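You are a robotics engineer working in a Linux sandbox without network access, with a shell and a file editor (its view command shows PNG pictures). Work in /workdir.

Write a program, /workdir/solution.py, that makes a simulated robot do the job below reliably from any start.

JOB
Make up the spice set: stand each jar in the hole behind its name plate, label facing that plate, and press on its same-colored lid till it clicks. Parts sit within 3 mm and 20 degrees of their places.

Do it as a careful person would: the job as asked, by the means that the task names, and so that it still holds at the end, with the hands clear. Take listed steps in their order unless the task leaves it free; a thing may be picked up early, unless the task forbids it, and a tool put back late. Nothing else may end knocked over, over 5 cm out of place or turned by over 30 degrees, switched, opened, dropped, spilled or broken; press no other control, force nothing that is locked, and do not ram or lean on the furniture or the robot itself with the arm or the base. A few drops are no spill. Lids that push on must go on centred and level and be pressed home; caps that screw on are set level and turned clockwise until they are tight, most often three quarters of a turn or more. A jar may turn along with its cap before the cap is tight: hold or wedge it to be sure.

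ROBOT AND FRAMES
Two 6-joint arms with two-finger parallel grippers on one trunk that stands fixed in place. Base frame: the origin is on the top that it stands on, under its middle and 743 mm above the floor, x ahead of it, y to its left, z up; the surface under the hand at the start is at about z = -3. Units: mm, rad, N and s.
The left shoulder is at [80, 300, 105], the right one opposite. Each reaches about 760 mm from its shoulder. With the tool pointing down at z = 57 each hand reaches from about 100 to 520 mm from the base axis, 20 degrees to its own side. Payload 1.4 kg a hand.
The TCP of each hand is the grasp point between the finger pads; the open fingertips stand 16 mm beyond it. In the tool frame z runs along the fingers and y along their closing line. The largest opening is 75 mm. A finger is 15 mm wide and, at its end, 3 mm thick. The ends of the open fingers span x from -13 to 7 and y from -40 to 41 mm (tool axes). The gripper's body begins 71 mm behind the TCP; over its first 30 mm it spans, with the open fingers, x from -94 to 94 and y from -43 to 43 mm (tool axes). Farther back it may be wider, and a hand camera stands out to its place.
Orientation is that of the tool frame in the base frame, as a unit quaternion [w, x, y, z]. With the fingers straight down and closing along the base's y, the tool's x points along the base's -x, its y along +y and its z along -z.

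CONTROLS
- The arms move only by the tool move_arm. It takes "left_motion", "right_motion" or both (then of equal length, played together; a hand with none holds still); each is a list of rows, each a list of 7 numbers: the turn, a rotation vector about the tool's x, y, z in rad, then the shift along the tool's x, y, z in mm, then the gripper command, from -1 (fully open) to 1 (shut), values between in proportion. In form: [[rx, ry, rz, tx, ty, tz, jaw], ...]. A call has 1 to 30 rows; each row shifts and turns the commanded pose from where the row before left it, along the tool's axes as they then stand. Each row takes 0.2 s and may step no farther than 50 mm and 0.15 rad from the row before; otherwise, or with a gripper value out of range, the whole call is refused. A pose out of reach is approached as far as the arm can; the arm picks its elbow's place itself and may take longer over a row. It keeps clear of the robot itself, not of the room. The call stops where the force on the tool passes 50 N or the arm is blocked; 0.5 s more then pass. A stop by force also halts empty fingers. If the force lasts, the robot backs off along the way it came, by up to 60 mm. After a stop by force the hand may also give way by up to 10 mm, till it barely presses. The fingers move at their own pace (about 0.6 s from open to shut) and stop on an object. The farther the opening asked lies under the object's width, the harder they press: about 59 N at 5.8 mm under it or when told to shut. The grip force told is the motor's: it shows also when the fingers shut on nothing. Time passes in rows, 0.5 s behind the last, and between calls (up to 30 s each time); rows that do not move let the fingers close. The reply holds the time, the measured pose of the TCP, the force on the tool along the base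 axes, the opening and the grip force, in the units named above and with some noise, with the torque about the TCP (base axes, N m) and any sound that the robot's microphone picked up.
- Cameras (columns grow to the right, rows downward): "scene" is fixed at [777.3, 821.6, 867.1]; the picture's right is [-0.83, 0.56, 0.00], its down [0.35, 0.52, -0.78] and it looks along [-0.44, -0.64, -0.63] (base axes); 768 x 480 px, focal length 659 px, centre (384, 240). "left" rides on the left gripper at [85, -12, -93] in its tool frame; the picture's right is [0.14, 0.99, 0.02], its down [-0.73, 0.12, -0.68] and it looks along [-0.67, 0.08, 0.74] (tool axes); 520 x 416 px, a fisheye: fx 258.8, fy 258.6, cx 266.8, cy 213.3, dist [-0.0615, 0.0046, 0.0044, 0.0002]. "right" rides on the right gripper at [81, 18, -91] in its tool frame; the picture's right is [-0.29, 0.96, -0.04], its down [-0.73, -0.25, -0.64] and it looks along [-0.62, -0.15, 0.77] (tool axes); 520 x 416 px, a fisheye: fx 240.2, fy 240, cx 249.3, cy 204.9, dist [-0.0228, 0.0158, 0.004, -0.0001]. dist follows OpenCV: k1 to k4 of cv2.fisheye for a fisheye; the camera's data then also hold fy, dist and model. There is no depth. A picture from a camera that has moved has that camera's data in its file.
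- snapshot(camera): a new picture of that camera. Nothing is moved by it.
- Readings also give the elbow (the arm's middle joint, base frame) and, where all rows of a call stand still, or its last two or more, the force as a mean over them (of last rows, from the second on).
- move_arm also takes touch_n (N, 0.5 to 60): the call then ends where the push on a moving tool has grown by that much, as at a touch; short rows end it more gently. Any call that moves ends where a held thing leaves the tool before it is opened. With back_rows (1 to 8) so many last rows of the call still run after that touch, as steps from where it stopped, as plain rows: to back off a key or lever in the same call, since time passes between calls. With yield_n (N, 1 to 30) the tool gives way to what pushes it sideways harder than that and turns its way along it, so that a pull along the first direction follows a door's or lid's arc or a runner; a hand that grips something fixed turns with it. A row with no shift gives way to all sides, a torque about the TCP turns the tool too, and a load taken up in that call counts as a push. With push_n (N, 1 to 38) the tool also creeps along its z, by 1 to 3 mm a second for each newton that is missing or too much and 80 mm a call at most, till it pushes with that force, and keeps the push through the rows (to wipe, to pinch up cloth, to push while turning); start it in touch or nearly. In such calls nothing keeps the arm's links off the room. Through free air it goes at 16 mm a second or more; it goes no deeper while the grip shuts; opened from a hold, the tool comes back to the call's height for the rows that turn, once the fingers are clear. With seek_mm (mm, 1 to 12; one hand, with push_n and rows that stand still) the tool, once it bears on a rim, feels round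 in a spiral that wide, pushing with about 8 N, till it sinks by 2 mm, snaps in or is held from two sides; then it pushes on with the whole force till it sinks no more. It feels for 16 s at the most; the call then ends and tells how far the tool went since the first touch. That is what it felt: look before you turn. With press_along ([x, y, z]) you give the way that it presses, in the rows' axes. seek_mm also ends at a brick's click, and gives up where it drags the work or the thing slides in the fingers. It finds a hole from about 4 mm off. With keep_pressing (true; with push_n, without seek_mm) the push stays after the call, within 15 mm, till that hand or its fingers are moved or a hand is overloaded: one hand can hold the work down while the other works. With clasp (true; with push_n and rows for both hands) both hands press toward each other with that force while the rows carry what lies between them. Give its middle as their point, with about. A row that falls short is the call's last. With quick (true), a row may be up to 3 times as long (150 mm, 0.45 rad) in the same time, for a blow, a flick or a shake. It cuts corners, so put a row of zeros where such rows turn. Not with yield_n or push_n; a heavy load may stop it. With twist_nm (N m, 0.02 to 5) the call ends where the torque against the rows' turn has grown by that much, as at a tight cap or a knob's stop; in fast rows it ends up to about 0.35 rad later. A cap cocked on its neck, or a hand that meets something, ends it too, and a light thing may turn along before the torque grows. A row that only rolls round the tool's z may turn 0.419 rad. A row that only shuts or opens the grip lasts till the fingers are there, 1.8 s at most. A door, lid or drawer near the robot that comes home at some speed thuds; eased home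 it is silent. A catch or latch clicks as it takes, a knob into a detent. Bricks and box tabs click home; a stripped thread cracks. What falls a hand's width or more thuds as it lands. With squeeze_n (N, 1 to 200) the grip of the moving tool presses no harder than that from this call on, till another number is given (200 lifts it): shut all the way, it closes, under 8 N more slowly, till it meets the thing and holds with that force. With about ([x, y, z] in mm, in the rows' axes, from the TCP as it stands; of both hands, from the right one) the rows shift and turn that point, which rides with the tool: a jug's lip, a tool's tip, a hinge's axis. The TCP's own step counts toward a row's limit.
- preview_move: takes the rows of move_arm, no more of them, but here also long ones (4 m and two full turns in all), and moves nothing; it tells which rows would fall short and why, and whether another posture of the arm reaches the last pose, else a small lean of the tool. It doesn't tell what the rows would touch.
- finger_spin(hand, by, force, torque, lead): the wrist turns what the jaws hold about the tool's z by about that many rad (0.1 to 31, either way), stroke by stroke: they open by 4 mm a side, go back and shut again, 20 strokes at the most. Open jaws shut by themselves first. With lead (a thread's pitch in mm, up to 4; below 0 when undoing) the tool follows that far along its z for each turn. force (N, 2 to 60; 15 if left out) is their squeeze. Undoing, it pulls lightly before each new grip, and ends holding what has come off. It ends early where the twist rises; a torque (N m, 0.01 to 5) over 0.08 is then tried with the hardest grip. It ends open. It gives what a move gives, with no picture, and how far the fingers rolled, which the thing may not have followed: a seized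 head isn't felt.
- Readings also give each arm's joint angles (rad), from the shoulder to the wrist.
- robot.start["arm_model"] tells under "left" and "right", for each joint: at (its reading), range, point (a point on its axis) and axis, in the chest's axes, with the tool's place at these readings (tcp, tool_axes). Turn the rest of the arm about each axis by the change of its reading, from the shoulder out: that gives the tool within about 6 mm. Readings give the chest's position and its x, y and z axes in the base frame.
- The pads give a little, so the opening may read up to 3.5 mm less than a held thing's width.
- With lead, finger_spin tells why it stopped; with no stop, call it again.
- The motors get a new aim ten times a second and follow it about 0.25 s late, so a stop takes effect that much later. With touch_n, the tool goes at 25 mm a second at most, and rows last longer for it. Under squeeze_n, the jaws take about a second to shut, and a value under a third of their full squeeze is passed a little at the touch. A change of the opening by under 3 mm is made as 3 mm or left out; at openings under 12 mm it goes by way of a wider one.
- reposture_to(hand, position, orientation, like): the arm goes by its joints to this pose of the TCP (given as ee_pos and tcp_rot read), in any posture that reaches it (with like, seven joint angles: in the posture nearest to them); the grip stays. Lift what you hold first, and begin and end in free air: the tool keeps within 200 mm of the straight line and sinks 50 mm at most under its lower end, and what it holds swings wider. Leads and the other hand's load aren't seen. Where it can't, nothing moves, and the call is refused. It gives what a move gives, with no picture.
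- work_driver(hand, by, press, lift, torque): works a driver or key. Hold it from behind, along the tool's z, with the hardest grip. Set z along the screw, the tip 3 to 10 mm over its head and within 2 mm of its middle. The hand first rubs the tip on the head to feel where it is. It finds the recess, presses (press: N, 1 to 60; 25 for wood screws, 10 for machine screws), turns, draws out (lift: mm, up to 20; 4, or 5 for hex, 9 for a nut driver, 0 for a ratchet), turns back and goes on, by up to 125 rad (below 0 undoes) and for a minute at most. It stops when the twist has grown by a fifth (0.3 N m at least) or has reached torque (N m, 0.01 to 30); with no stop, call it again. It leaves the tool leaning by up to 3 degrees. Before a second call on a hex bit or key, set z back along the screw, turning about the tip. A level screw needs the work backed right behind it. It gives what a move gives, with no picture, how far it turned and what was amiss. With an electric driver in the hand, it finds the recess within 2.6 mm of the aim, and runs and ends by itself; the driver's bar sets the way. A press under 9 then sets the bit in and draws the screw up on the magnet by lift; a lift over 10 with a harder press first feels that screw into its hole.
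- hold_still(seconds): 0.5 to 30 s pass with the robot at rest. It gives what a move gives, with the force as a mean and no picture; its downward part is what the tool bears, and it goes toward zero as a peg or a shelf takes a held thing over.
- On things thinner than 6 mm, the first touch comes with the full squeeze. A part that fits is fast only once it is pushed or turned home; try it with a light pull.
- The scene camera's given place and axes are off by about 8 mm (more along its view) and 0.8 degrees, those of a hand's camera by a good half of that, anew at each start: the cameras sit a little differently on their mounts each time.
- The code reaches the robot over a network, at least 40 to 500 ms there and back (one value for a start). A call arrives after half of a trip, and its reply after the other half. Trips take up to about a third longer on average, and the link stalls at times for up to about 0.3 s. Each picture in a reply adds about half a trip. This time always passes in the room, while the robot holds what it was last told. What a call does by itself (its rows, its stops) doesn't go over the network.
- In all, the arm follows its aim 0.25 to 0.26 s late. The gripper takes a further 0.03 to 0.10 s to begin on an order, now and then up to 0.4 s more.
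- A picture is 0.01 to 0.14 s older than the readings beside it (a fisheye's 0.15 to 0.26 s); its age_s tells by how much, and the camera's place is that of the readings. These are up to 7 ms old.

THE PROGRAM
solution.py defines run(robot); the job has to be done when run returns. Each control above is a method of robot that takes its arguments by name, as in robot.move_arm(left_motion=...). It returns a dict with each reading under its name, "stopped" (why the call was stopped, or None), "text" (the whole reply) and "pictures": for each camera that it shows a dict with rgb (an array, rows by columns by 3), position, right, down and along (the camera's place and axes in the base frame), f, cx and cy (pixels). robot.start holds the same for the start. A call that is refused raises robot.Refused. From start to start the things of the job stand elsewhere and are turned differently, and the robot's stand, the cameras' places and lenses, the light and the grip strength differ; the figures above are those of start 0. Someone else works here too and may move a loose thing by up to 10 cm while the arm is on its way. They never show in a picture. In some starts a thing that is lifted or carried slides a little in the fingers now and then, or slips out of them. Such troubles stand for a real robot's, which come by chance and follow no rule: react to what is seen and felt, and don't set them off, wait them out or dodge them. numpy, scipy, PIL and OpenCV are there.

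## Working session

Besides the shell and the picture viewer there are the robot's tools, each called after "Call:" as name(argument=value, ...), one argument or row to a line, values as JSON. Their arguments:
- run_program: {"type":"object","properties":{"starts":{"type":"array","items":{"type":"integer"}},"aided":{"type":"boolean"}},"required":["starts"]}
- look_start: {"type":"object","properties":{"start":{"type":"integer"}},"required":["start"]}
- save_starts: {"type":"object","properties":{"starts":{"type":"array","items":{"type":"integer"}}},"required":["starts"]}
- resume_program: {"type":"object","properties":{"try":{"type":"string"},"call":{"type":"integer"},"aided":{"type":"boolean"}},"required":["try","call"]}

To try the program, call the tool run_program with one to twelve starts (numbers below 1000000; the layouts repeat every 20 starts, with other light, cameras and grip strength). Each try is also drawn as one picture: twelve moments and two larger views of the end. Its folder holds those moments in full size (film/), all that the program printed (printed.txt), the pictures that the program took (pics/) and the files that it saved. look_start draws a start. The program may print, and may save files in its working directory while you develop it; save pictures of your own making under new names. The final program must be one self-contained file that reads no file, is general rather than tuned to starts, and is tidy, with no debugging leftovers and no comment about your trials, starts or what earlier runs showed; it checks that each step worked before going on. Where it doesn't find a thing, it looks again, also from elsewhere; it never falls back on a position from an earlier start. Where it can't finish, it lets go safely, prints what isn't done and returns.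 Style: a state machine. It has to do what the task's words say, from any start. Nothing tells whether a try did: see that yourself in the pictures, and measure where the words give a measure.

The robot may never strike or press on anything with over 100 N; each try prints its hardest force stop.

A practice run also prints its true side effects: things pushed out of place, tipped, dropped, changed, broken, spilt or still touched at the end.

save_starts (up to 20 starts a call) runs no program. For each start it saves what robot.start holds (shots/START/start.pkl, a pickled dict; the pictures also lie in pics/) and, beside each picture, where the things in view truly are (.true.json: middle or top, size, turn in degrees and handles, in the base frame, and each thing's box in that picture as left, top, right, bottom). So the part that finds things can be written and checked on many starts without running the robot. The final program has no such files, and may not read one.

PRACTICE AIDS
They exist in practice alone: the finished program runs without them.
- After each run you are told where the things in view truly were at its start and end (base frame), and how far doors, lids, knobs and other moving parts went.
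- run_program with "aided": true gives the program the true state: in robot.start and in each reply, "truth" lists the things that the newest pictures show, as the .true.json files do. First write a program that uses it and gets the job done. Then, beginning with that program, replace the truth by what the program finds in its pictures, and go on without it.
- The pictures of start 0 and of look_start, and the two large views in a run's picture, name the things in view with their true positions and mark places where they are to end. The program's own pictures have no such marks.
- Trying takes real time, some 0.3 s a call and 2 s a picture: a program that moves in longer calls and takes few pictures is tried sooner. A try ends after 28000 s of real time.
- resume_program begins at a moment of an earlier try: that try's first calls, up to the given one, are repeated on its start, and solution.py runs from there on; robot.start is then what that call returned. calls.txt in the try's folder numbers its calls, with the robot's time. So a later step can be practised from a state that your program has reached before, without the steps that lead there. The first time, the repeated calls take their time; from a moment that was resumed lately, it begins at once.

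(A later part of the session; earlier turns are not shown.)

```bash
cd /workdir && cat src/01*.py src/02*.py src/03*.py
```

```text
"""Make up the spice set: stand each jar behind its name plate and press on its lid.

Lengths are in mm and angles in rad. Poses are 4 x 4 matrices. The world frame has the base's
axes, with z = 0 on the table top.
"""
import re
from collections import Counter
from dataclasses import dataclass
from enum import Enum, auto

import cv2
import numpy as np
from scipy import ndimage
from scipy.optimize import linear_sum_assignment
from scipy.spatial.transform import Rotation

# --------------------------------------------------------------------------------------------
# Geometry
# --------------------------------------------------------------------------------------------

DEG = np.pi / 180
AHEAD, LEFT, UP = np.eye(3)


def rotation(vector):
    vector = np.array(vector, float)
    return Rotation.from_rotvec(vector.reshape(-1, 3)).as_matrix().reshape(vector.shape + (3,))


def about(axis, angle):
    return rotation(np.multiply.outer(angle, axis))


def pose(position=(0, 0, 0), axes=np.eye(3)):
    position = np.asarray(position, float)
    result = np.zeros(np.broadcast_shapes(position.shape[:-1], axes.shape[:-2]) + (4, 4))
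    result[..., :3, :3], result[..., :3, 3], result[..., 3, 3] = axes, position, 1
    return result


def origin(frame):
    return frame[..., :3, 3]


def inverse(frame):
    return np.linalg.inv(frame)


def shifted(frame, shift):
    return pose(origin(frame) + shift, frame[..., :3, :3])


def turn(frame, vectors):
    return vectors @ np.swapaxes(frame[..., :3, :3], -1, -2)


def apply(frame, points):
    return turn(frame, points) + origin(frame)[..., None, :]


def step(motion):
    """The pose made of a shift and a rotation vector."""
    return pose(motion[..., :3], rotation(motion[..., 3:6]))


def difference(first, second):
    """The shift and rotation vector, in the first pose's axes, that lead to the second."""
    change = inverse(first) @ second
    vector = Rotation.from_matrix(change[..., :3, :3].reshape(-1, 3, 3)).as_rotvec()
    return np.concatenate([origin(change), vector.reshape(origin(change).shape)], -1)


def adjoint(frame):
    """Carries a small motion from a frame's own axes into its parent's."""
    axes = frame[:3, :3]
    return np.block([[axes, np.cross(origin(frame), axes.T).T], [np.zeros((3, 3)), axes]])


def length(vectors):
    return np.sqrt(np.einsum("...i,...i", vectors, vectors))


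def unit(vectors):
    return vectors / np.maximum(length(vectors), 1e-12)[..., None]


def dot(first, second):
    return np.einsum("...i,...i", first, second)


def level(azimuth):
    """The level unit vector with this azimuth."""
    return np.stack([np.cos(azimuth), np.sin(azimuth), np.zeros_like(azimuth)], -1)


def azimuth_of(vector):
    return np.arctan2(vector[..., 1], vector[..., 0])


def lean_of(frame):
    return np.arccos(np.clip(frame[..., 2, 2], -1, 1))


def upright(frame):
    """The pose that stands on the table under a frame and is turned like it."""
    return pose(origin(frame) * [1, 1, 0], about(UP, azimuth_of(frame[:3, 0])))


def wrapped(angle):
    return (angle + np.pi) % (2 * np.pi) - np.pi


def ramp(value, zero, one):
    return np.clip((value - zero) / (one - zero), 0, 1)


def grid(*ranges):
    return np.stack(np.meshgrid(*ranges, indexing="ij"), -1).astype(float)


# --------------------------------------------------------------------------------------------
# The arms' build. Joints: base yaw, shoulder, elbow, wrist pitch, wrist yaw, roll.
# --------------------------------------------------------------------------------------------

SIDES = {"left": 1, "right": -1}
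SHOULDER_OFFSET, UPPER_ARM, FOREARM, WRIST_LINK = 20.0, 264.05, 252.25, 74.0
TOOL_LENGTH, TOOL_OFFSET, ELBOW_CRANK = 166.3, 44.0, 0.24
JOINT_LOW = np.array([-2.0, -0.9, 0.40, -1.535, -1.535, -2.059])
JOINT_HIGH = np.array([2.0, 2.0, 2.75, 1.535, 1.535, 2.059])
FULL_OPENING, FINGERTIP = 75.0, 16.0
FINGER_FRONT = 6.0
PINCH = np.array([-1.0, 0.0, 10.0])
JOINT_STIFFNESS = np.array([80, 80, 80, 10, 10, 10]) * 1000.0
# Sections through a finger: tool z, tool x of its back edge, thickness.
FINGER_SECTIONS = np.array([[16, -7, 3.3], [-10, -30, 8.1], [-48, -64, 24.2], [-66, -95, 25]])


def arm_root(side):
    return np.array([60.0, 300.0 * side, 105.0])


def tool_axes(azimuth, tilt):
    """Fingers down, camera behind them as seen along the azimuth, tips swung ahead by tilt."""
    return about(UP, azimuth) @ about(LEFT, -np.asarray(tilt)) @ np.diag([-1.0, 1.0, -1.0])


def forward(side, joints):
    """The tool pose, the places of the joints from shoulder to wrist yaw, and that last axis."""
    base, shoulder, elbow, pitch, yaw, roll = (joints[..., k, None] for k in range(6))
    out, across = level(base[..., 0]), level(base[..., 0] + np.pi / 2)
    upper = np.pi / 2 - shoulder
    places = [arm_root(side) + SHOULDER_OFFSET * out]
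    for link, rise in ((UPPER_ARM, upper), (FOREARM, upper - elbow + ELBOW_CRANK),
                       (WRIST_LINK, upper - elbow - pitch)):
        along = np.cos(rise) * out + np.sin(rise) * UP
        places.append(places[-1] + link * along)
    yaw_axis = np.cross(along, across)
    z = np.cos(yaw) * along + np.sin(yaw) * across
    x = -np.cos(roll) * yaw_axis - np.sin(roll) * np.cross(z, yaw_axis)
    tool = pose(places[-1] + TOOL_LENGTH * z + TOOL_OFFSET * x, np.stack([x, np.cross(z, x), z], -1))
    return tool, places, yaw_axis


def joints_for(side, tool):
    """Joint angles of a tool pose; beyond the arm's length the elbow comes out overstretched."""
    x, y, z = (tool[..., :3, k] for k in range(3))
    wrist = origin(tool) - TOOL_OFFSET * x - TOOL_LENGTH * z - arm_root(side)
    base = azimuth_of(wrist)
    out, across = level(base), level(base + np.pi / 2)
    rise = np.arctan2(dot(z, out), -z[..., 2]) - np.pi / 2
    reach = dot(wrist, out) - SHOULDER_OFFSET - WRIST_LINK * np.cos(rise)
    height = wrist[..., 2] - WRIST_LINK * np.sin(rise)
    cosine = (reach ** 2 + height ** 2 - UPPER_ARM ** 2 - FOREARM ** 2) / (2 * UPPER_ARM * FOREARM)
    bend = np.arccos(np.clip(cosine, -1, 1))
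    upper = np.arctan2(height, reach) + np.arctan2(FOREARM * np.sin(bend),
                                                   UPPER_ARM + FOREARM * np.cos(bend))
    unrolled = np.sin(rise)[..., None] * out - np.cos(rise)[..., None] * UP
    return np.stack([base, np.pi / 2 - upper, bend + ELBOW_CRANK - np.maximum(cosine - 1, 0),
                     upper - bend - ELBOW_CRANK - rise, np.arcsin(np.clip(dot(z, across), -1, 1)),
                     np.arctan2(-dot(y, unrolled), dot(x, unrolled))], -1)


def joint_room(side, tool):
    """How far the tightest joint is from its limit; negative where the pose is out of reach."""
    joints = joints_for(side, tool)
    return np.minimum(joints - JOINT_LOW, JOINT_HIGH - joints).min(-1)


# The errors of an arm's readings: joint offsets, sag of three joints under gravity, shift and
# turn of its foot, and shift of the tool.
ARM_ERROR_MEAN = np.r_[np.zeros(6), np.array([0.42, 1.7, 3.6]) * DEG, np.zeros(9)]
ARM_ERROR_SIGMA = np.r_[np.array([0.6, 0.6, 0.6, 3, 3, 3, 0.15, 0.6, 1.2]) * DEG,
                        np.full(3, 1.0), np.full(3, 0.6 * DEG), np.full(3, 0.7)]
JOINT_PLAY = np.array([0.14, 0.04, 0.04, 0.05, 0.08, 0.07]) * DEG


def sagged(side, joints, errors):
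    tool, (shoulder, _, pitch, yaw), yaw_axis = forward(side, joints)
    weight = origin(tool) - TOOL_OFFSET * tool[..., :3, 0] - 120 * tool[..., :3, 2]
    across = level(joints[..., 0] + np.pi / 2)
    result = joints + errors[..., :6]
    for k, (joint, place, axis) in enumerate(((1, shoulder, across), (3, pitch, across),
                                              (4, yaw, yaw_axis))):
        result[..., joint] += errors[..., 6 + k] * dot(np.cross(weight - place, -UP), axis) / 300
    return pose(axes=rotation(errors[..., 12:15])) @ forward(side, result)[0]


def true_tool(side, joints, home, errors):
    """Where the tool is at these joint readings; its place reads true in the home posture."""
    drift = origin(sagged(side, home, errors)) - origin(forward(side, home)[0])
    return shifted(sagged(side, joints, errors), errors[..., 9:12] - drift) @ pose(errors[..., 15:18])


def finger_corners(section, opening, sign):
    z, back, thickness = section
    return [[x, sign * (opening / 2 + y), z] for x in (FINGER_FRONT, back) for y in (0, thickness)]


def hand_balls(opening, lens):
    """Balls (x, y, z, radius in the tool frame) that fill the fingers, the hand and its camera."""
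    balls = []
    for z in (14.5, 9, 3, -4, -12, -22, -34, -47, -60):
        back, thickness = (np.interp(-z, -FINGER_SECTIONS[:, 0], FINGER_SECTIONS[:, k]) for k in (1, 2))
        radius = thickness / 2
        for x in np.linspace(FINGER_FRONT - radius, back + 1.3 * radius, 4):
            balls += [[x, sign * (opening / 2 + radius), z, radius] for sign in (-1, 1)]
    balls += [[x, y, -80, 16] for x in (-78, -44, -10) for y in (-28, 0, 28)]
    balls += [[-TOOL_OFFSET, 0, z, 32] for z in (-110, -145)]
    balls += [[*(lens + [7, 0, -7]), 17], [55, lens[1], -104, 8], [25, lens[1] / 2, -106, 8]]
    return np.array(balls)


UPPER_ARM_BALLS = 8


def arm_balls(side, tool):
    """Centres and radii of balls that fill the arm from the wrist to its foot."""
    _, (shoulder, elbow, pitch, yaw), yaw_axis = forward(side, joints_for(side, tool))
    crank = elbow + 55 * unit(elbow - (shoulder + pitch) / 2)
    centres = [start + share * (end - start) for start, end in ((pitch, crank), (elbow, shoulder))
               for share in np.linspace(0, 1, 6)]
    return (np.stack([yaw + 42 * yaw_axis, *centres, shoulder - 60 * UP], -2),
            np.array([45, 42, 36, 36, 38, 42, 44, 50, 44, 40, 40, 42, 50, 48.0]))


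# --------------------------------------------------------------------------------------------
# The parts, at their nominal size. The set's true size is measured.
# --------------------------------------------------------------------------------------------

RADIUS = 22.0
JAR_HEIGHT, BAND_LOW, BAND_HIGH = 62.0, 26.6, 50.0
LID_HEIGHT, PLUG_HEIGHT, BRIM_TOP, KNOB_RADIUS = 30.0, 6.0, 11.0, 8.0
LID_SEAT = JAR_HEIGHT - PLUG_HEIGHT
RACK_HALF = np.array([114.0, 88.0])
RACK_HEIGHT, HOLE_FLOOR, HOLE_RADIUS = 32.0, 14.0, 24.3
HOLES = np.array([[x, y, HOLE_FLOOR] for y in (55.0, -33.0) for x in (-76.0, 0.0, 76.0)])
PLATES = HOLES + [0, -40, RACK_HEIGHT - HOLE_FLOOR]
PLATE_HALF = np.array([32.3, 9.9])


def rod_distance(points, radius, low, high):
    """Distance to a cylinder round the z axis, negative inside."""
    side = length(points[..., :2]) - radius
    ends = np.maximum(low - points[..., 2], points[..., 2] - high)
    return np.hypot(np.maximum(side, 0), np.maximum(ends, 0)) + np.minimum(np.maximum(side, ends), 0)


def edge_rows(points, tangents, outwards):
    """Rows of an outline: a point, the edge's direction, the way from the paint to beyond it."""
    return np.stack(np.broadcast_arrays(points, tangents, outwards), 1).astype(float)


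class Ring:
    """A circle round a part's axis, as seen from an eye in the part's frame."""

    def __init__(self, radius, height, eye, count=40):
        self.out = level((np.arange(count) + 0.5) * 2 * np.pi / count)
        self.points = radius * self.out + height * UP
        self.sight = unit(eye - self.points)
        self.from_side, self.from_above = dot(self.sight, self.out), self.sight[:, 2]

    def edge(self, out, up, shown):
        return edge_rows(self.points, np.cross(UP, self.out), out * self.out + up * UP)[shown]

    def silhouette(self, up, slope=0.0):
        """Where the corner between the wall and the top (up = 1) or bottom (-1) is the outline."""
        end = up * self.from_above + slope * self.from_side
        return (end * self.from_side < 0) & (np.minimum(abs(end), abs(self.from_side)) > 0.03)


def revolve(rows, offset=0.0):
    """Points and normals round the axis from rows of radius, height and the normal's rise in degrees."""
    out = level(np.arange(16) * np.pi / 8)
    normals = [np.cos(rise * DEG) * out + np.sin(rise * DEG) * UP for _, _, rise in rows]
    points = [r * out + z * UP + offset * normal for (r, z, _), normal in zip(rows, normals)]
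    return np.concatenate(points), np.concatenate(normals)


class Jar:
    noun, height, extent = "jar", JAR_HEIGHT, 40.0
    grip_width, grip_height = 2 * RADIUS, 38.0
    painted = revolve([(22, 8, 0), (22, 20, 0), (22, 56, 0), (20, 62, 90), (19, 0, -90)])
    unpainted = revolve([(22, 30.5, 0), (22, 46, 0), (9, 62, 90)])
    halo = revolve([(22, 62, rise) for rise in (0, 25, 50, 75)] + [(22, 18, 0), (22, 45, 0)]
                   + [(21, 1, -rise) for rise in (0, 25, 50, 75)], 6)
    skin = revolve([(22, z, 0) for z in (0, 20, 41, 62)])[0]

    @staticmethod
    def distance(points):
        return rod_distance(points, RADIUS, 0, JAR_HEIGHT)

    @staticmethod
    def outline(eye):
        rim, mouth, foot = Ring(21.8, 61.7, eye), Ring(18.2, 62.4, eye), Ring(20.9, 2.2, eye)
        edges = [rim.edge(1, 0, rim.silhouette(1)),
                 mouth.edge(-1, 0, (mouth.from_side > 0.05) & (mouth.from_above > 0.15)),
                 foot.edge(1, 0, foot.silhouette(-1) & (abs(foot.from_side) > 0.2))]
        for height, up in ((BAND_LOW, 1), (BAND_HIGH, -1)):
            band = Ring(RADIUS, height, eye)
            edges.append(band.edge(0, up, band.from_side > 0.2))
        if length(eye[:2]) > 2 * RADIUS:
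            for sign in (-1, 1):
                out = level(azimuth_of(eye) + sign * np.arccos(RADIUS / length(eye[:2])))
                edges.append(edge_rows(21.5 * out + np.outer([7, 12, 17, 22, 54, 58], UP), UP, out))
        return np.concatenate(edges)


class Lid:
    noun, height, extent = "lid", LID_HEIGHT, 27.0
    grip_width, grip_height = 2 * KNOB_RADIUS, 18.0
    painted = revolve([(12, 15, 68), (18, 12.5, 68), (4, 30, 90), (8, 24, 0), (20, 6, -90)])
    unpainted = None
    halo = revolve([(22, 11, 0), (22, 11, 25), (22, 11, 50), (8, 30, 55), (8, 30, 80)]
                   + [(22, 6, -rise) for rise in (20, 45, 70)], 5)
    skin = revolve([(17, 0, 0), (22, 6, 0), (22, 11, 0), (8, 30, 0)])[0]

    @staticmethod
    def distance(points):
        return np.minimum(rod_distance(points, RADIUS, 3, BRIM_TOP + 2),
                          rod_distance(points, KNOB_RADIUS + 1, 0, LID_HEIGHT))

    @staticmethod
    def outline(eye):
        lower, upper, knob = Ring(21.6, 6.3, eye), Ring(21.6, BRIM_TOP, eye), Ring(7.6, 28.8, eye, 14)
        rays = upper.points[:, None] + upper.sight[:, None] * np.arange(0, 40, 3)[:, None]
        past_knob = rod_distance(rays, KNOB_RADIUS, BRIM_TOP, LID_HEIGHT).min(1) > 2
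        rays = knob.points[:, None] + knob.sight[:, None] * np.arange(-45, 45, 2)[:, None]
        past_brim = rod_distance(rays, RADIUS, PLUG_HEIGHT, BRIM_TOP).min(1) > 1.5
        return np.concatenate([lower.edge(1, 0, lower.silhouette(-1)),
                               upper.edge(1, 0, upper.silhouette(1, 0.4) & past_knob),
                               knob.edge(1, 0, knob.silhouette(1) & past_brim)])


class ClosedJar:
    noun, height, extent = "jar", LID_SEAT + LID_HEIGHT, 50.0
    grip_width, grip_height = 2 * RADIUS, 38.0
    painted = Lid.painted[0][:64] + LID_SEAT * UP, Lid.painted[1][:64]
    unpainted = revolve([(22, 30.5, 0), (22, 46, 0)])
    halo = revolve([(22, 18, 0), (22, 45, 0), (22, 67, 0), (22, 67, 25), (22, 67, 50), (8, 86, 60)], 6)
    skin = np.r_[Jar.skin, Lid.skin + LID_SEAT * UP]

    @staticmethod
    def distance(points):
        return np.minimum(Jar.distance(points), Lid.distance(points - LID_SEAT * UP))

    @staticmethod
    def outline(eye):
        jar, lid = Jar.outline(eye), Lid.outline(eye - LID_SEAT * UP)
        lid[:, 0, 2] += LID_SEAT
        return np.r_[jar[jar[:, 0, 2] < JAR_HEIGHT - 2], lid[lid[:, 0, 2] > JAR_HEIGHT + 2]]


class Rack:
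    noun, height, extent = "rack", RACK_HEIGHT, 146.0

    @staticmethod
    def distance(points):
        beyond = abs(points) - [*RACK_HALF, RACK_HEIGHT]
        return length(np.maximum(beyond, 0)) + np.minimum(beyond.max(-1), 0)

    @staticmethod
    def outline(eye):
        edges = []
        for plate, hole in zip(PLATES, HOLES * [1, 1, 0]):
            for sign in (-1, 1):
                long_side = plate + np.outer(np.linspace(-27, 27, 7), AHEAD) + sign * PLATE_HALF[1] * LEFT
                short_side = plate + np.outer([-6, 0, 6], LEFT) + sign * PLATE_HALF[0] * AHEAD
                edges += [edge_rows(long_side, AHEAD, sign * LEFT), edge_rows(short_side, LEFT, sign * AHEAD)]
            rim = Ring(HOLE_RADIUS, RACK_HEIGHT, eye - hole, 20)
            edges.append(rim.edge(-1, 0, rim.from_side < -0.3))
            edges[-1][:, 0] += hole
        return np.concatenate(edges)


class Fingers:
    """The fully open fingers in the tool frame, as the hand's own camera sees them."""

    @staticmethod
    def outline(_eye):
        corners = np.array([[5.94, 3.25, 16], [5.75, 8.11, -10.35], [5.37, 24.19, -48],
                            [5.94, 0.18, 16], [-6.6, 0.18, 16], [-48.6, 2.59, -30]])
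        edges = []
        for sign in (-1, 1):
            placed = (corners + FULL_OPENING / 2 * LEFT) * [1, sign, 1]
            for start, end, count, out in ((0, 1, 10, 1), (1, 2, 12, 1), (3, 4, 4, -1), (4, 5, 14, -1)):
                run = placed[end] - placed[start]
                points = placed[start] + np.outer((np.arange(count) + 0.7) / (count + 0.4), run)
                edges.append(edge_rows(points, unit(run), out * sign * LEFT))
        return np.concatenate(edges)
```

```bash
cd /workdir && cat src/04*.py src/05*.py src/06*.py
```

```text
# --------------------------------------------------------------------------------------------
# Pictures, and fitting a part to one
# --------------------------------------------------------------------------------------------

COLOURS = ("green", "red", "yellow", "blue", "pink", "black")
# In the plane of log(red / green) and log(green / blue): hue and its half width in degrees, and
# the depths of that hue between which a pixel comes to count as that paint.
PAINTS = {"green": (132, 32, 0.19, 0.36), "red": (10, 36, 0.45, 0.61), "yellow": (80, 20, 0.40, 0.62),
          "blue": (-128, 36, 0.14, 0.30), "pink": (-27, 28, 0.12, 0.25), "wood": (37, 26, 0.14, 0.30)}
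EDGE_SIGMA = 0.7


class Picture:
    """One camera picture. Points are given in the camera's frame."""

    def __init__(self, data):
        self.rgb = cv2.GaussianBlur(np.asarray(data["rgb"], np.float32), (0, 0), 0.6)
        axes = np.column_stack([data["right"], data["down"], data["along"]])
        self.stated = pose(data["position"], Rotation.from_matrix(axes).as_matrix())
        self.focal = np.array([data["f"], data.get("fy", data["f"])])
        self.centre = np.array([data["cx"], data["cy"]])
        self.fisheye = np.r_[data["dist"][::-1], 1] if data.get("model") == "fisheye" else None
        self.clear = np.zeros(self.rgb.shape[:2], np.uint8)
        self.clear[4:-4, 4:-4] = 1
        if self.fisheye is not None:
            rows, columns = np.indices(self.clear.shape)
            self.clear[np.hypot(columns - self.centre[0], rows - self.centre[1]) > self.focal[0]] = 0
        self.balance = np.ones(3, np.float32)
        self.brightness = 150.0
        self.table = np.full(3, self.brightness)
        self.layers = {}

    def pixels(self, points):
        if self.fisheye is None:
            return points[..., :2] / np.maximum(points[..., 2:], 1) * self.focal + self.centre
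        aside = np.maximum(length(points[..., :2]), 1e-9)
        angle = np.arctan2(aside, points[..., 2])
        spread = angle * np.polyval(self.fisheye, np.minimum(angle, 1.4) ** 2)
        return points[..., :2] * (spread / aside)[..., None] * self.focal + self.centre

    def sample(self, pixels):
        pixels = pixels.astype(np.float32)
        return cv2.remap(self.rgb, pixels[..., 0], pixels[..., 1], cv2.INTER_LINEAR)

    @staticmethod
    def lookup(layer, pixels):
        index = np.clip(pixels + 0.5, 0, [layer.shape[1] - 1, layer.shape[0] - 1]).astype(int)
        return layer[index[..., 1], index[..., 0]]

    def shows(self, points):
        return self.lookup(self.clear, self.pixels(points)) > 0

    def cover(self, layer, points, margin):
        """Blanks the hull of these points in a layer."""
        hull = cv2.convexHull(np.clip(self.pixels(points), -2000, 2000).round().astype(np.int32))
        cv2.fillConvexPoly(layer, hull, 0)
        cv2.polylines(layer, [hull], True, 0, 2 * margin + 1)

    def cover_balls(self, centres, radii):
        circle = level(np.arange(12) * np.pi / 6)
        for centre, radius in zip(centres, radii):
            if centre[2] > 0:
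                first = unit(np.cross(centre, AHEAD))
                rim = circle[:, :1] * first + circle[:, 1:2] * unit(np.cross(centre, first))
                self.cover(self.clear, centre + radius * rim, 2)

    def tones(self, rgb):
        """Log colours, white-balanced, with the bright parts of the table at about zero."""
        return np.log(rgb / self.balance / self.brightness + 0.05)

    def likeness(self, paint, rgb):
        """From 0 to 1: how well these pixels pass for a paint."""
        tones = self.tones(rgb)
        if paint == "white":
            return ramp(tones.min(-1), -2.2, 0.5) * 4
        if paint == "dark":
            return ramp(tones.max(-1), 0.0, -2.0) * 2.5
        first, second = tones[..., 0] - tones[..., 1], tones[..., 1] - tones[..., 2]
        saturation = np.hypot(first, second)
        if paint == "table":
            tint = np.diff(self.tones(self.table) - tones)
            return ramp(length(tint), 0.10, 0.06) * ramp(abs(tones.mean(-1) + 0.15), 0.55, 0.45)
        if paint == "paper":
            return ramp(tones.min(-1), -0.9, -0.5) * ramp(saturation, 0.32, 0.2)
        if paint == "black":
            return ramp(tones.max(-1), -0.25, -0.95) * ramp(saturation, 0.34, 0.2)
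        hue, width, low, high = PAINTS[paint]
        off = abs(wrapped(np.arctan2(second, first) - hue * DEG))
        result = ramp(off / DEG, width + 10, width - 4) * ramp(saturation * np.cos(off), low, high)
        if paint == "pink":
            return result * ramp(saturation, 0.8, 0.6)
        return result * ramp(tones.min(-1), -0.2, -0.5) if paint == "wood" else result

    def layer(self, paint):
        if paint not in self.layers:
            self.layers[paint] = self.likeness(paint, self.rgb)
        return self.layers[paint]


@dataclass
class Sighting:
    """A part's pose in the camera's frame and its size, with what the picture tells of them.

    A change d of pose (in the part's axes) and size costs |residual + slope d|^2.
    """
    relative: np.ndarray
    scale: float
    slope: np.ndarray
    residual: np.ndarray
    matched: float
    shown: float
    painted: float = 1.0


def project_edges(picture, edges, relative, scale):
    """The pixels of an outline and its unit normals in the picture, pointing off the paint."""
    points = apply(relative, edges[:, 0] * scale)
    pixels = picture.pixels(points)
    along, outwards = (picture.pixels(points + 0.1 * turn(relative, edges[:, k])) - pixels for k in (1, 2))
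    normals = unit(along[..., ::-1] * [1, -1])
    return pixels, normals * np.where(dot(normals, outwards) < 0, -1, 1)[..., None]


def find_edges(picture, paint, pixels, normals, reach):
    """The nearby pixels, along the normals, where the paint ends, and whether it does."""
    offsets = np.arange(-int(2 * reach) - 5, int(2 * reach) + 6) / 2
    profiles = picture.sample(pixels[:, None] + normals[:, None] * offsets[:, None])
    likeness = picture.likeness("dark" if paint == "black" else paint, profiles)
    contrast = length(profiles[:, 6:-2] - profiles[:, 2:-6]) / picture.brightness
    fading = np.clip(likeness[:, 1:-9] - likeness[:, 9:-1], 0, 1)
    before, middle, after = contrast[:, :-2], contrast[:, 1:-1], contrast[:, 2:]
    offsets = offsets[5:-5]
    valid = (middle >= before) & (middle >= after) & (middle > 0.06) & (fading > 0.2)
    merit = valid * np.minimum(middle, 0.4) * fading * np.exp(-0.5 * (offsets / reach) ** 2)
    best = np.arange(len(pixels)), merit.argmax(1)
    curve = np.minimum(before[best] - 2 * middle[best] + after[best], -1e-6)
    found = offsets[best[1]] + np.clip(0.25 * (before[best] - after[best]) / curve, -0.5, 0.5)
    return pixels + normals * found[:, None], valid[best]


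def fit_outline(picture, shape, paint, relative, scale, spread, visible, reaches=(4, 2.5, 1.5)):
    """Moves a shape onto its edges in a picture; spread is the covariance of pose and size."""
    change, stiffness = np.zeros(7), np.linalg.inv(spread)
    for reach in reaches:
        current, size = relative @ step(change), scale + change[6]
        edges = shape.outline(origin(inverse(current)) / size)
        shown = visible(apply(current, edges[:, 0] * size))
        if shown.sum() < 10:
            return None
        edges = edges[shown]
        pixels, normals = project_edges(picture, edges, current, size)
        targets, valid = find_edges(picture, paint, pixels, normals, reach)
        for _ in range(4):
            current, size = relative @ step(change), scale + change[6]
            points = edges[:, 0] * size
            misses = dot(picture.pixels(apply(current, points)) - targets, normals)
            nudged = picture.pixels(apply(current, points + 0.01 * np.eye(3)[:, None]))
            pull = (dot(nudged - targets, normals) - misses).T / 0.01
            weights = valid / np.sqrt(1 + (3 * misses / reach) ** 2) / EDGE_SIGMA
            slope = np.column_stack([pull, np.cross(points, pull), dot(pull, edges[:, 0])]) * weights[:, None]
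            change = change - np.linalg.solve(slope.T @ slope + stiffness,
                                              slope.T @ (misses * weights) + stiffness @ change)
    basis, slope = np.linalg.qr(slope)
    return Sighting(current, size, slope, basis.T @ (misses * weights),
                    np.mean(valid & (abs(misses) < 1.3)), shown.mean())


def paint_scores(picture, shape, layer, relatives, scale):
    """For each pose, how well a layer of paint likeness fills the shape and ends at its outline."""
    def mean_over(points, normals, weighting, unseen):
        placed = apply(relatives, points * scale)
        weights = weighting(-dot(unit(placed), turn(relatives, normals)))
        pixels = picture.pixels(placed)
        seen = weights * picture.lookup(picture.clear, pixels)
        doubt = 0.25 * (weights - seen).sum(-1) + 1e-6
        return (dot(seen, picture.lookup(layer, pixels)) + unseen * doubt) / (seen.sum(-1) + doubt)

    def facing(cosine):
        return np.maximum(cosine - 0.15, 0)

    spill = mean_over(*shape.halo, lambda cosine: 1.0 * (abs(cosine) < 0.22), 0.5)
    if shape.unpainted is not None:
        spill = np.maximum(spill, mean_over(*shape.unpainted, facing, 0.5))
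    return mean_over(*shape.painted, facing, 0.0) - spill


def rack_candidates(picture, camera, scale):
    """The likeliest world poses of the rack: a wooden top with two rows of pale plates."""
    cell = 4.0
    places = grid(np.arange(-40, 720, cell), np.arange(-460, 460, cell), [RACK_HEIGHT * scale])[:, :, 0]
    pixels = picture.pixels(apply(inverse(camera), places))
    wood = (picture.likeness("wood", picture.sample(pixels)) - 0.4) * picture.lookup(picture.clear, pixels)
    patch = grid(*[np.arange(-42, 43) * cell / scale] * 2, [0])[:, :, 0]
    peaks = []
    for yaw in np.arange(0, 360, 5) * DEG:
        local = (patch @ about(UP, yaw))[..., :2]
        inside, near = ((abs(local) < RACK_HALF + margin).all(-1) for margin in (0, 16))
        plates = (abs(local[:, :, None] - PLATES[:, :2]) < PLATE_HALF).all(-1).any(-1)
        template = (1.6 * inside - 0.6 * near - 4.0 * plates).astype(np.float32)
        scores = cv2.filter2D(wood.astype(np.float32), -1, template, borderType=cv2.BORDER_CONSTANT)
        index = np.unravel_index(scores.argmax(), scores.shape)
        peaks.append((scores[index], pose(places[index] * [1, 1, 0], about(UP, yaw))))
    return [place for _, place in sorted(peaks, key=lambda peak: -peak[0])[:5]]


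def sight_fingers(picture, mount, spread):
    """Fits the open fingers in a hand camera's picture; spread is the covariance of its mount."""
    edges = Fingers.outline(None)
    mounts = mount @ pose(grid(np.arange(-12, 13), np.arange(-12, 13), [-9, 0, 9]).reshape(-1, 3))
    pixels, normals = project_edges(picture, edges, inverse(mounts), 1.0)
    inner, outer = (picture.tones(picture.sample(pixels + offset * normals)).max(-1) for offset in (-2, 2))
    best = mounts[np.clip(outer - inner, -0.2, 0.7).sum(1).argmax()]
    covariance = np.eye(7) * 1e-10
    covariance[:6, :6] = adjoint(best) @ spread @ adjoint(best).T
    return fit_outline(picture, Fingers, "dark", inverse(best), 1.0, covariance,
                       lambda points: np.ones(len(points), bool), (5, 3, 2, 1.5))


# --------------------------------------------------------------------------------------------
# One least-squares estimate of the parts' places and of the errors of arms and cameras
# --------------------------------------------------------------------------------------------

MOUNT_SIGMA = np.r_[3.0, 3.0, 6.0, np.full(3, 0.4 * DEG)]
SCENE_SIGMA = np.r_[8.0, 8.0, 16.0, np.full(3, 0.8 * DEG)]
VIEW_SIGMA = np.r_[JOINT_PLAY, np.full(3, 0.2), np.full(3, 0.04 * DEG)]


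class View:
    """A picture with the unknowns that its camera's pose depends on."""

    def __init__(self, picture, unknowns, placing):
        self.picture, self.unknowns, self.placing = picture, unknowns, placing
        self.sightings = []
        self.steady = self.camera = self.slopes = None

    def linearise(self, values):
        """Finds the camera's pose without play, and how unknowns and play move it."""
        count = len(self.unknowns)
        point = np.r_[values[self.unknowns], np.zeros(len(VIEW_SIGMA))]
        trials = point + np.vstack([np.zeros(len(point)), 1e-4 * np.eye(len(point))])
        poses = self.placing(trials[:, :count], trials[:, count:count + 6]) @ step(trials[:, count + 6:])
        slopes = difference(poses[0], poses[1:]).T / 1e-4
        self.steady, self.slopes = poses[0], (slopes[:, :count], slopes[:, count:] * VIEW_SIGMA)


class Estimator:
    """The latest views are solved afresh each time; older ones are folded into the prior."""
    WINDOW = 10

    def __init__(self):
        self.values, self.moment = np.zeros(0), np.zeros(0)
        self.information, self.covariance = np.zeros((0, 0)), np.zeros((0, 0))
        self.views = []
        self.stand, self.size = self.add([5.0, 1.0], [6.0, 0.06])

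    @property
    def scale(self):
        return self.values[self.size]

    def add(self, mean, sigma):
        """Adds unknowns and returns their indices."""
        mean, variance = np.asarray(mean, float), np.square(sigma)
        indices = len(self.values) + np.arange(len(mean))
        self.values, self.moment = np.r_[self.values, mean], np.r_[self.moment, mean / variance]
        self.information, self.covariance = (np.pad(matrix, (0, len(mean)))
                                             for matrix in (self.information, self.covariance))
        self.information[indices, indices], self.covariance[indices, indices] = 1 / variance, variance
        return indices

    def constrain(self, indices, slope, residual):
        """Adds the cost |residual + slope (unknowns - their present values)|^2 for good."""
        self.information[np.ix_(indices, indices)] += slope.T @ slope
        self.moment[indices] += slope.T @ (slope @ self.values[indices] - residual)

    def pose_of(self, stay):
        anchor, indices = stay
        return anchor @ step(self.values[indices])

    def sensitivity(self, view, place, stay):
        """Which unknowns change the pose and size of a part in a view, how, and how play does."""
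        carry = np.vstack([-adjoint(inverse(place) @ view.steady), np.zeros(6)])
        indices = np.r_[view.unknowns, stay[1] if stay else [], self.size].astype(int)
        slope = np.hstack([carry @ view.slopes[0], np.eye(7)[:, 0 if stay else 6:]])
        return indices, slope, carry @ view.slopes[1]

    def spread(self, view, place, stay=None):
        """The covariance of pose and size with which a part at this place appears in a view."""
        indices, slope, play = self.sensitivity(view, place, stay)
        return slope @ self.covariance[np.ix_(indices, indices)] @ slope.T + play @ play.T

    def misfit(self, view, stay, sighting):
        relative = inverse(view.steady) @ self.pose_of(stay)
        change = np.r_[difference(sighting.relative, relative), self.scale - sighting.scale]
        return sighting.residual + sighting.slope @ change

    def surprise(self, view, stay, sighting):
        """The chi-square of a sighting against what is known."""
        misfit = self.misfit(view, stay, sighting)
        spread = sighting.slope @ self.spread(view, self.pose_of(stay), stay) @ sighting.slope.T
        return misfit @ np.linalg.solve(np.eye(7) + spread, misfit)

    def equations(self, view):
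        """A view's cost with the joints' play eliminated; also places its camera."""
        view.linearise(self.values)
        slopes, plays = np.zeros((len(view.sightings), 7, len(self.values))), []
        for rows, (stay, sighting) in zip(slopes, view.sightings):
            indices, slope, play = self.sensitivity(view, self.pose_of(stay), stay)
            rows[:, indices] = sighting.slope @ slope
            plays.append(sighting.slope @ play)
        slope, play = np.concatenate(slopes), np.concatenate(plays)
        misfit = np.concatenate([self.misfit(view, *entry) for entry in view.sightings])
        root = np.linalg.inv(np.linalg.cholesky(np.eye(len(misfit)) + play @ play.T))
        view.camera = view.steady @ step(-view.slopes[1] @ play.T @ root.T @ root @ misfit)
        indices = np.flatnonzero(slope.any(0))
        return indices, root @ slope[:, indices], root @ misfit

    def solve(self):
        information, moment = self.information.copy(), self.moment.copy()
        for view in self.views:
            indices, slope, residual = self.equations(view)
            information[np.ix_(indices, indices)] += slope.T @ slope
            moment[indices] += slope.T @ (slope @ self.values[indices] - residual)
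        self.covariance = np.linalg.inv(information)
        self.values = self.covariance @ moment

    def absorb(self, view):
        if not view.sightings:
            return
        if view not in self.views:
            self.views.append(view)
        if len(self.views) > self.WINDOW:
            self.constrain(*self.equations(self.views.pop(0)))
        self.solve()
        self.equations(view)


# --------------------------------------------------------------------------------------------
# The names on plates and labels
# --------------------------------------------------------------------------------------------

INK_CELL = RADIUS * 1.5 * DEG
BAND_AZIMUTHS = wrapped(np.arange(0, 360, 1.5) * DEG)
BAND_NORMALS = level(BAND_AZIMUTHS)
BAND_POINTS = RADIUS * BAND_NORMALS + np.arange(BAND_HIGH - 2, BAND_LOW + 2, -INK_CELL)[:, None, None] * UP
PLATE_POINTS = grid(np.arange(15, -16, -1) * INK_CELL, np.arange(-54, 55) * INK_CELL, [0])[:, :, 0, [1, 0, 2]]
LABEL_SIZE = 0.63
WORD_COLUMNS = 61


class Print:
    """The ink on a paper surface, gathered from the sharpest pictures of each part of it."""

    def __init__(self, points, normals):
        self.points, self.normals = points, normals
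        self.total, self.weight = np.zeros((2,) + points.shape[:2])

    @property
    def ink(self):
        return (self.total / np.maximum(self.weight, 1e-12)).astype(np.float32)

    @property
    def sharpness(self):
        """For each column, the pixels to the millimetre with which it has been seen."""
        return self.weight.mean(0) ** (1 / 6)

    def gather(self, picture, sighting, visible):
        points = apply(sighting.relative, self.points * sighting.scale)
        pixels = picture.pixels(points)
        colours = picture.sample(pixels)
        grey = colours.mean(-1)
        paper = ndimage.gaussian_filter1d(ndimage.grey_closing(grey.max(0), 7), 2)
        down, across = np.gradient(pixels, INK_CELL, axis=(0, 1))
        area = abs(down[..., 0] * across[..., 1] - down[..., 1] * across[..., 0])
        facing = -dot(unit(points), turn(sighting.relative, self.normals))
        shown = visible(points[::6].reshape(-1, 3)).reshape(-1, points.shape[1]).all(0)
        shown &= (facing.min(0) > 0.25) & (picture.likeness("paper", colours).max(0) > 0.5)
        weight = (area / np.hypot(length(down), length(across))) ** 6 * shown
        self.total += weight * (1 - grey / np.maximum(paper, 1))
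        self.weight += weight


def word_on_band(plate):
    """A plate's name as it would be printed round a jar, facing along the jar's x."""
    rows = (np.arange(20) - 10.7) / LABEL_SIZE + PLATE_POINTS.shape[0] // 2
    columns = BAND_AZIMUTHS * RADIUS / INK_CELL / LABEL_SIZE + PLATE_POINTS.shape[1] // 2
    word = ndimage.map_coordinates(np.pad(plate.ink[1:-1, 3:-3], ((1,), (3,))),
                                   np.meshgrid(rows, columns, indexing="ij"), order=1)
    return ndimage.gaussian_filter(word, (1.6, 1.0), mode=("constant", "wrap"))


def correlations(ink, words, trust):
    """How well each word fits the ink on a band, for each turn of it."""
    def slide(layer, patterns):
        return np.fft.irfft(np.fft.rfft(layer * trust) * np.fft.rfft(patterns).conj()).sum(-2)

    energy = (slide(np.ones_like(ink), words ** 2) + 0.3) * ((trust * ink ** 2).sum() + 0.3)
    return slide(ink, words) / np.sqrt(energy)


@dataclass
class Reading:
    """Which way a label faces in its jar's frame, how surely, and how well each plate's name fits."""
    facing: float
    certainty: float
    fits: np.ndarray


def read_label(label, plates):
    ink = label.ink[7:-7] - np.r_[label.ink[2:6], label.ink[-6:-2]].mean(0)
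    words = np.array([word_on_band(plate) for plate in plates])
    trust = ramp(label.sharpness, 0.12, 0.6) ** 2
    overall = correlations(ink, words, trust).max(0)
    if overall.max() < 0.3:
        unseen = ndimage.uniform_filter1d(label.sharpness, WORD_COLUMNS, mode="wrap").argmin()
        return Reading(BAND_AZIMUTHS[unseen], 0.0, np.zeros(len(plates)))
    facing = BAND_AZIMUTHS[overall.argmax()]
    away = abs(wrapped(BAND_AZIMUTHS - facing))

    def strokes(layer):
        return layer - ndimage.gaussian_filter1d(layer, 4, mode="wrap")

    letters = correlations(strokes(ink), strokes(words), trust * (away < 55 * DEG))
    return Reading(facing, overall.max(), letters[:, away < 5 * DEG].max(1))
```

```bash
cd /workdir && cat src/07*.py
```

```text
# --------------------------------------------------------------------------------------------
# What the robot knows of its arms and of the table
# --------------------------------------------------------------------------------------------

TABLE_X, TABLE_Y = (40, 700), (-560, 580)
TABLE_TINT = np.array([1.05, 1.015, 0.935], np.float32)
SURPRISE_LIMIT = 40.0
IN_HOLE_SIGMA = np.array([2.0, 2.0, 2.0, 0.02, 0.02, 1e-4])
GRIP_SIGMA = np.array([1.0, 0.5, 1.0, 0.015, 0.03, 0.015])
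SLIDE_SIGMA = np.array([4.0, 0.6, 4.0, 0.03, 0.15, 0.03])


def resting(spread):
    """The uncertainty of a thing that stands level on a known top."""
    return np.array([spread, spread, 0.15, 0.002, 0.002, 1e-4])


class Thing:
    """A part of the set. It has a stay while it rests at a known place, or else a holder."""

    def __init__(self, shape, paint):
        self.shape, self.paint = shape, paint
        self.stay = self.last_place = None
        self.holder = self.grip = None
        self.seen_in = None
        self.misses = 0
        self.prints = [Print(PLATE_POINTS + plate, UP) for plate in PLATES] if shape is Rack else []
        self.hole = self.facing = None
        self.forget_facing()

    def __str__(self):
        return "rack" if self.shape is Rack else f"{self.paint} {self.shape.noun}"

    def forget_facing(self):
        if self.shape.noun == "jar":
            self.prints, self.facing = [Print(BAND_POINTS, BAND_NORMALS)], None


class Arm:
    """An arm's latest readings, and where its tool and camera truly are."""

    def __init__(self, name, estimator, start):
        self.name, self.side, self.estimator = name, SIDES[name], estimator
        self.reading = self.opening = self.held = None
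        self.read(start)
        self.home = joints_for(self.side, self.reading)
        self.errors = estimator.add(ARM_ERROR_MEAN, ARM_ERROR_SIGMA)
        self.mounting = (inverse(self.reading) @ Picture(start["pictures"][name]).stated,
                         estimator.add(np.zeros(6), MOUNT_SIGMA))
        self.play = np.zeros(3)
        self.command, self.jaw = self.reading, -1.0
        self.open_picture = None

    def read(self, reply):
        w, *vector = reply[f"{self.name}_tcp_rot"]
        self.reading = pose(reply[f"{self.name}_ee_pos"], Rotation.from_quat([*vector, w]).as_matrix())
        self.opening = reply[f"{self.name}_width"]

    @property
    def mount(self):
        return self.estimator.pose_of(self.mounting)

    @property
    def tool(self):
        return self.tool_at(self.reading)

    def tool_at(self, reading):
        values = self.estimator.values
        tool = true_tool(self.side, joints_for(self.side, reading), self.home, values[self.errors])
        return shifted(tool, values[self.estimator.stand] * UP + self.play)

    def reading_for(self, tool):
        """What the arm reads when its tool truly has this pose."""
        reading = tool
        for _ in range(3):
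            reading = reading @ inverse(self.tool_at(reading)) @ tool
        return reading

    def balls(self, tool, opening):
        """Centres and radii of balls that fill the hand and the arm."""
        hand = hand_balls(opening, origin(self.mount))
        centres, radii = arm_balls(self.side, tool)
        return np.concatenate([apply(tool, hand[:, :3]), centres], -2), np.r_[hand[:, 3], radii]

    def view_of(self, picture):
        self.reading = picture.stated @ inverse(self.mounting[0])
        joints = joints_for(self.side, self.reading)

        def placing(values, play):
            tool = true_tool(self.side, joints + play, self.home, values[:, 7:])
            return shifted(tool, values[:, :1] * UP) @ self.mounting[0] @ step(values[:, 1:7])

        return View(picture, np.r_[self.estimator.stand, self.mounting[1], self.errors], placing)

    def calibrate_camera(self, picture):
        """Learns from the open fingers in a picture how the camera sits on its bracket."""
        indices = self.mounting[1]
        sighting = sight_fingers(picture, self.mount, self.estimator.covariance[np.ix_(indices, indices)])
        self.open_picture = self.open_picture or picture
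        if sighting.matched > 0.8:
            misfit = sighting.residual + sighting.slope[:, :6] @ difference(sighting.relative, inverse(self.mount))
            self.estimator.constrain(indices, -sighting.slope[:, :6] @ adjoint(self.mount), misfit)
            self.estimator.solve()

    def mask_hand(self, picture):
        """Blanks the hand in its own camera's picture and takes its grey as neutral."""
        to_camera = inverse(self.mount)
        fingers = [np.array([finger_corners(section, self.opening, sign) for section in FINGER_SECTIONS])
                   for sign in (-1, 1)]
        fronts = np.array([np.linspace(*finger[1:3, :2].mean(1), 12) for finger in fingers])
        grey = picture.sample(picture.pixels(apply(to_camera, fronts))).mean((0, 1)) + 4
        picture.balance = grey / grey.mean()
        for finger in fingers:
            for first, second in zip(finger, finger[1:]):
                picture.cover(picture.clear, apply(to_camera, np.r_[first, second]), 3)
        for y in range(-60, 60, 20):
            body = grid([-95, 0], [y, y + 20], [-110, -64]).reshape(-1, 3)
            picture.cover(picture.clear, apply(to_camera, body), 3)


class Terrain:
    """Where other things may stand: every line of sight to bare table is free of them."""
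    CELL = 12.0
    CORNER = np.array([-120.0, -720.0, 0.0])

    def __init__(self):
        self.cells = self.CORNER + self.CELL * grid(range(78), range(121), range(24))
        self.free = np.zeros(self.cells.shape[:3], bool)
        self.gaps = np.full(self.free.shape, 100.0)

    def carve(self, view):
        picture = view.picture
        bare = cv2.erode((picture.layer("table") > 0.5) * picture.clear, np.ones((3, 3), np.uint8))
        self.free |= picture.lookup(bare, picture.pixels(apply(inverse(view.steady), self.cells))) > 0

    def finish(self, known_distance):
        """Leaves out the set's own parts and specks, and measures the gaps to what remains."""
        self.free[:, :, 0] |= known_distance(self.cells[:, :, 0]) < 22
        self.free[:, :, 0] |= ~ndimage.binary_opening(~self.free[:, :, 0], np.ones((2, 2)))
        self.gaps = (ndimage.distance_transform_edt(np.logical_or.accumulate(self.free, 2)) - 0.5) * self.CELL

    def distance(self, points):
        index = np.moveaxis((points - self.CORNER) / self.CELL, -1, 0)
        return ndimage.map_coordinates(self.gaps, index, order=1, cval=100.0)


class World:
    def __init__(self, start):
        self.estimator, self.terrain = Estimator(), Terrain()
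        self.arms = {name: Arm(name, self.estimator, start) for name in SIDES}
        self.scene_errors = self.estimator.add(np.zeros(6), SCENE_SIGMA)
        self.rack = Thing(Rack, "white")
        self.jars = [Thing(Jar, colour) for colour in COLOURS]
        self.lids = [Thing(Lid, colour) for colour in COLOURS]

    @property
    def scale(self):
        return self.estimator.scale

    @property
    def things(self):
        return [self.rack, *self.jars, *self.lids]

    @property
    def located(self):
        return [thing for thing in self.things if thing.stay or thing.holder]

    def place_of(self, thing):
        return thing.holder.tool @ thing.grip if thing.holder else self.estimator.pose_of(thing.stay)

    def distance(self, points, ignored=None):
        """From these points to the nearest resting part of the set."""
        gaps = np.full(points.shape[:-1], np.inf)
        for thing in self.things:
            if thing.stay and thing is not ignored:
                local = apply(inverse(self.place_of(thing)), points) / self.scale
                gaps = np.minimum(gaps, thing.shape.distance(local) * self.scale)
        return gaps

    def settle(self, thing, place, sigma):
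        """From now on the thing rests at about this place."""
        self.lose(thing)
        thing.stay = place, self.estimator.add(np.zeros(6), sigma)

    def take(self, thing, arm):
        """From now on the thing is centred between this arm's fingers."""
        grip = inverse(arm.tool) @ self.place_of(thing)
        pinched = apply(grip, (thing.shape.grip_height + 8) * self.scale * UP)[0]
        thing.stay, thing.holder, thing.grip, arm.held = None, arm, shifted(grip, -pinched[1] * LEFT), thing

    def lose(self, thing):
        if thing.stay or thing.holder:
            thing.last_place = self.place_of(thing)
        if thing.holder:
            thing.holder.held = None
        thing.stay, thing.holder, thing.misses = None, None, 0

    def prepare(self, camera, data):
        """Makes a view of a picture, with the robot blanked out of it."""
        picture, own = Picture(data), self.arms.get(camera)
        if own:
            view = own.view_of(picture)
            own.mask_hand(picture)
        else:
            view = View(picture, np.r_[self.estimator.stand, self.scene_errors],
                        lambda values, _: shifted(picture.stated, values[:, :1] * UP) @ step(values[:, 1:]))
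        view.linearise(self.estimator.values)
        view.camera = view.steady
        to_camera = inverse(view.camera)
        for arm in self.arms.values():
            centres, radii = arm_balls(arm.side, arm.tool) if arm is own else arm.balls(arm.tool, arm.opening)
            picture.cover_balls(apply(to_camera, centres), radii)
        table = apply(to_camera, grid(np.arange(*TABLE_X, 12), np.arange(*TABLE_Y, 12), [0])[:, :, 0])
        shown = picture.shows(table)
        if shown.any():
            colours = picture.sample(picture.pixels(table))[shown] + 1
            picture.brightness = np.percentile(colours.mean(-1), 75)
            tint = np.median(colours / colours.mean(-1, keepdims=True), 0)
            picture.table = tint * picture.brightness
            if not own:
                picture.balance = tint / TABLE_TINT
        return view

    def visibility(self, view, thing):
        """A test of whether points of a thing, in the camera's frame, show in a view."""
        others = [(other.shape, inverse(view.camera) @ self.place_of(other))
                  for other in self.located if other is not thing]

        def visible(points):
            shown = view.picture.shows(points)
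            rays = unit(points)
            for shape, relative in others:
                middle = apply(relative, shape.height / 2 * UP)[0]
                near = shown & (length(np.cross(rays, middle)) < 1.1 * shape.extent)
                if near.any():
                    path = points[near, None] - rays[near, None] * np.arange(3, 150, 4)[:, None]
                    shown[near] = shape.distance(apply(inverse(relative), path) / self.scale).min(1) > 0.7
            return shown

        return visible

    def layer_of(self, view, thing):
        """Where a picture has the thing's paint, apart from the other part of that colour."""
        layer = view.picture.layer(thing.paint).copy()
        for other in self.located:
            if other.paint == thing.paint and other is not thing:
                points = apply(inverse(view.camera) @ self.place_of(other), other.shape.skin * self.scale)
                if points[:, 2].min() > 0:
                    view.picture.cover(layer, points, 1)
        return layer

    def sight(self, view, thing, place, spread):
        """The thing's outline fitted near a place, if it is truly there."""
        sighting = fit_outline(view.picture, thing.shape, thing.paint, inverse(view.camera) @ place,
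                               self.scale, spread, self.visibility(view, thing))
        if not sighting or thing is self.rack:
            return sighting if sighting and sighting.matched > 0.75 else None
        sighting.painted = paint_scores(view.picture, thing.shape, view.picture.layer(thing.paint),
                                        sighting.relative, sighting.scale)
        return sighting if sighting.matched > 0.55 and sighting.painted > 0.25 else None

    def search(self, view, thing):
        """Looks for a thing on the table: near where it was, or else everywhere."""
        picture, to_camera = view.picture, inverse(view.camera)
        if thing is self.rack:
            places = rack_candidates(picture, view.camera, self.scale)
        else:
            spots = grid(np.arange(*TABLE_X, 3), np.arange(*TABLE_Y, 3), [0]).reshape(-1, 3)
            if thing.stay:
                spots = spots[length(spots - origin(self.place_of(thing))) < 135]
            spots = spots[picture.shows(apply(to_camera, spots + thing.shape.height / 2 * UP))]
            layer = self.layer_of(view, thing)
            probes = apply(to_camera, spots[:, None] + thing.shape.painted[0][:64:7] * self.scale)
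            hits = picture.lookup(layer * picture.clear, picture.pixels(probes)).mean(-1)
            candidates = pose(spots[hits > 0.25][:6000])
            scores = paint_scores(picture, thing.shape, layer, to_camera @ candidates, self.scale)
            places = []
            while len(places) < 3 and scores.max(initial=0) > 0.3:
                places.append(candidates[scores.argmax()])
                scores[length(origin(candidates) - origin(places[-1])) < 20] = 0
        loose = np.diag(np.r_[4, 4, 0.15, 0.002, 0.002, 0.05, 0] ** 2)
        found = [self.sight(view, thing, place, self.estimator.spread(view, place) + loose) for place in places]
        return max((sighting for sighting in found if sighting and sighting.shown > 0.5),
                   key=lambda sighting: sighting.matched + sighting.painted, default=None)

    def in_plain_view(self, view, thing):
        relative = inverse(view.camera) @ self.place_of(thing)
        edges = thing.shape.outline(origin(inverse(relative)) / self.scale)
        return (view.picture.focal[0] / length(origin(relative)) > 0.6
                and self.visibility(view, thing)(apply(relative, edges[:, 0] * self.scale)).mean() > 0.7)

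    def update(self, view, thing):
        """Follows a resting thing in a view, and finds it anew if it has been moved."""
        estimator, tracked = self.estimator, None
        nudge = np.array([1.0, 1.0, 0.3, 0.004, 0.004, 0.006])
        if thing.stay:
            place = self.place_of(thing)
            spread = estimator.spread(view, place, thing.stay) + np.diag(np.r_[nudge, 0] ** 2)
            tracked = self.sight(view, thing, place, spread)
        sighting = tracked or self.search(view, thing)
        if not sighting:
            thing.misses += bool(thing.stay) and self.in_plain_view(view, thing)
            if thing.misses > 2:
                self.lose(thing)
            return
        if not thing.stay or estimator.surprise(view, thing.stay, sighting) > SURPRISE_LIMIT:
            if not tracked:
                self.relocate(thing, upright(view.camera @ sighting.relative))
            elif tracked.shown > 0.5:
                self.settle(thing, self.place_of(thing), 3 * nudge)
            else:
                return
        view.sightings.append((thing.stay, sighting))
        thing.seen_in, thing.misses = view, 0
        estimator.absorb(view)

    def relocate(self, thing, place):
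        """The thing stands at a new place on the table; the rack takes its jars along."""
        sigma = resting(50)
        if thing is self.rack:
            sigma[5] = 0.2
        self.settle(thing, place, sigma)
        thing.forget_facing()
        if thing is self.rack and thing.last_place is not None:
            for jar in self.jars:
                in_rack = inverse(thing.last_place) @ self.place_of(jar) if jar.stay else None
                if jar.stay and Rack.distance(origin(in_rack) / self.scale) < 0:
                    self.settle(jar, place @ in_rack, IN_HOLE_SIGMA)

    def follow_grip(self, view, arm):
        """Measures how the held thing sits between the fingers, where it may have slid."""
        thing, to_camera = arm.held, inverse(arm.mount)

        def fit(grip, sigma):
            spread = np.eye(7) * 1e-10
            carry = adjoint(inverse(grip) @ pose(PINCH)) * sigma
            spread[:6, :6] += carry @ carry.T
            return self.sight(view, thing, view.camera @ to_camera @ grip, spread)

        slides = grid(np.arange(-12, 13, 3), [0], np.arange(-9, 19, 3), [0], np.arange(-42, 43, 6) * DEG, [0])
        grips = pose(PINCH) @ step(slides.reshape(-1, 6)) @ pose(-PINCH) @ thing.grip
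        scores = paint_scores(view.picture, thing.shape, view.picture.layer(thing.paint),
                              to_camera @ grips, self.scale)
        steady, slid = fit(thing.grip, GRIP_SIGMA), fit(grips[scores.argmax()], SLIDE_SIGMA)
        sighting = slid if slid and (not steady or slid.matched > steady.matched + 0.1) else steady
        if sighting:
            thing.grip, thing.seen_in = arm.mount @ sighting.relative, view

    def observe(self, camera, data):
        view, own = self.prepare(camera, data), self.arms.get(camera)
        if own and own.held:
            self.follow_grip(view, own)
        for thing in (*self.things, self.rack):
            if not thing.holder and thing.seen_in is not view:
                self.update(view, thing)
        for thing in self.things:
            for stay, sighting in view.sightings:
                for paper in thing.prints if stay is thing.stay else ():
                    paper.gather(view.picture, sighting, self.visibility(view, thing))
        if own:
            own.play = origin(view.camera @ inverse(own.mount)) - origin(view.steady @ inverse(own.mount))
        return view
```

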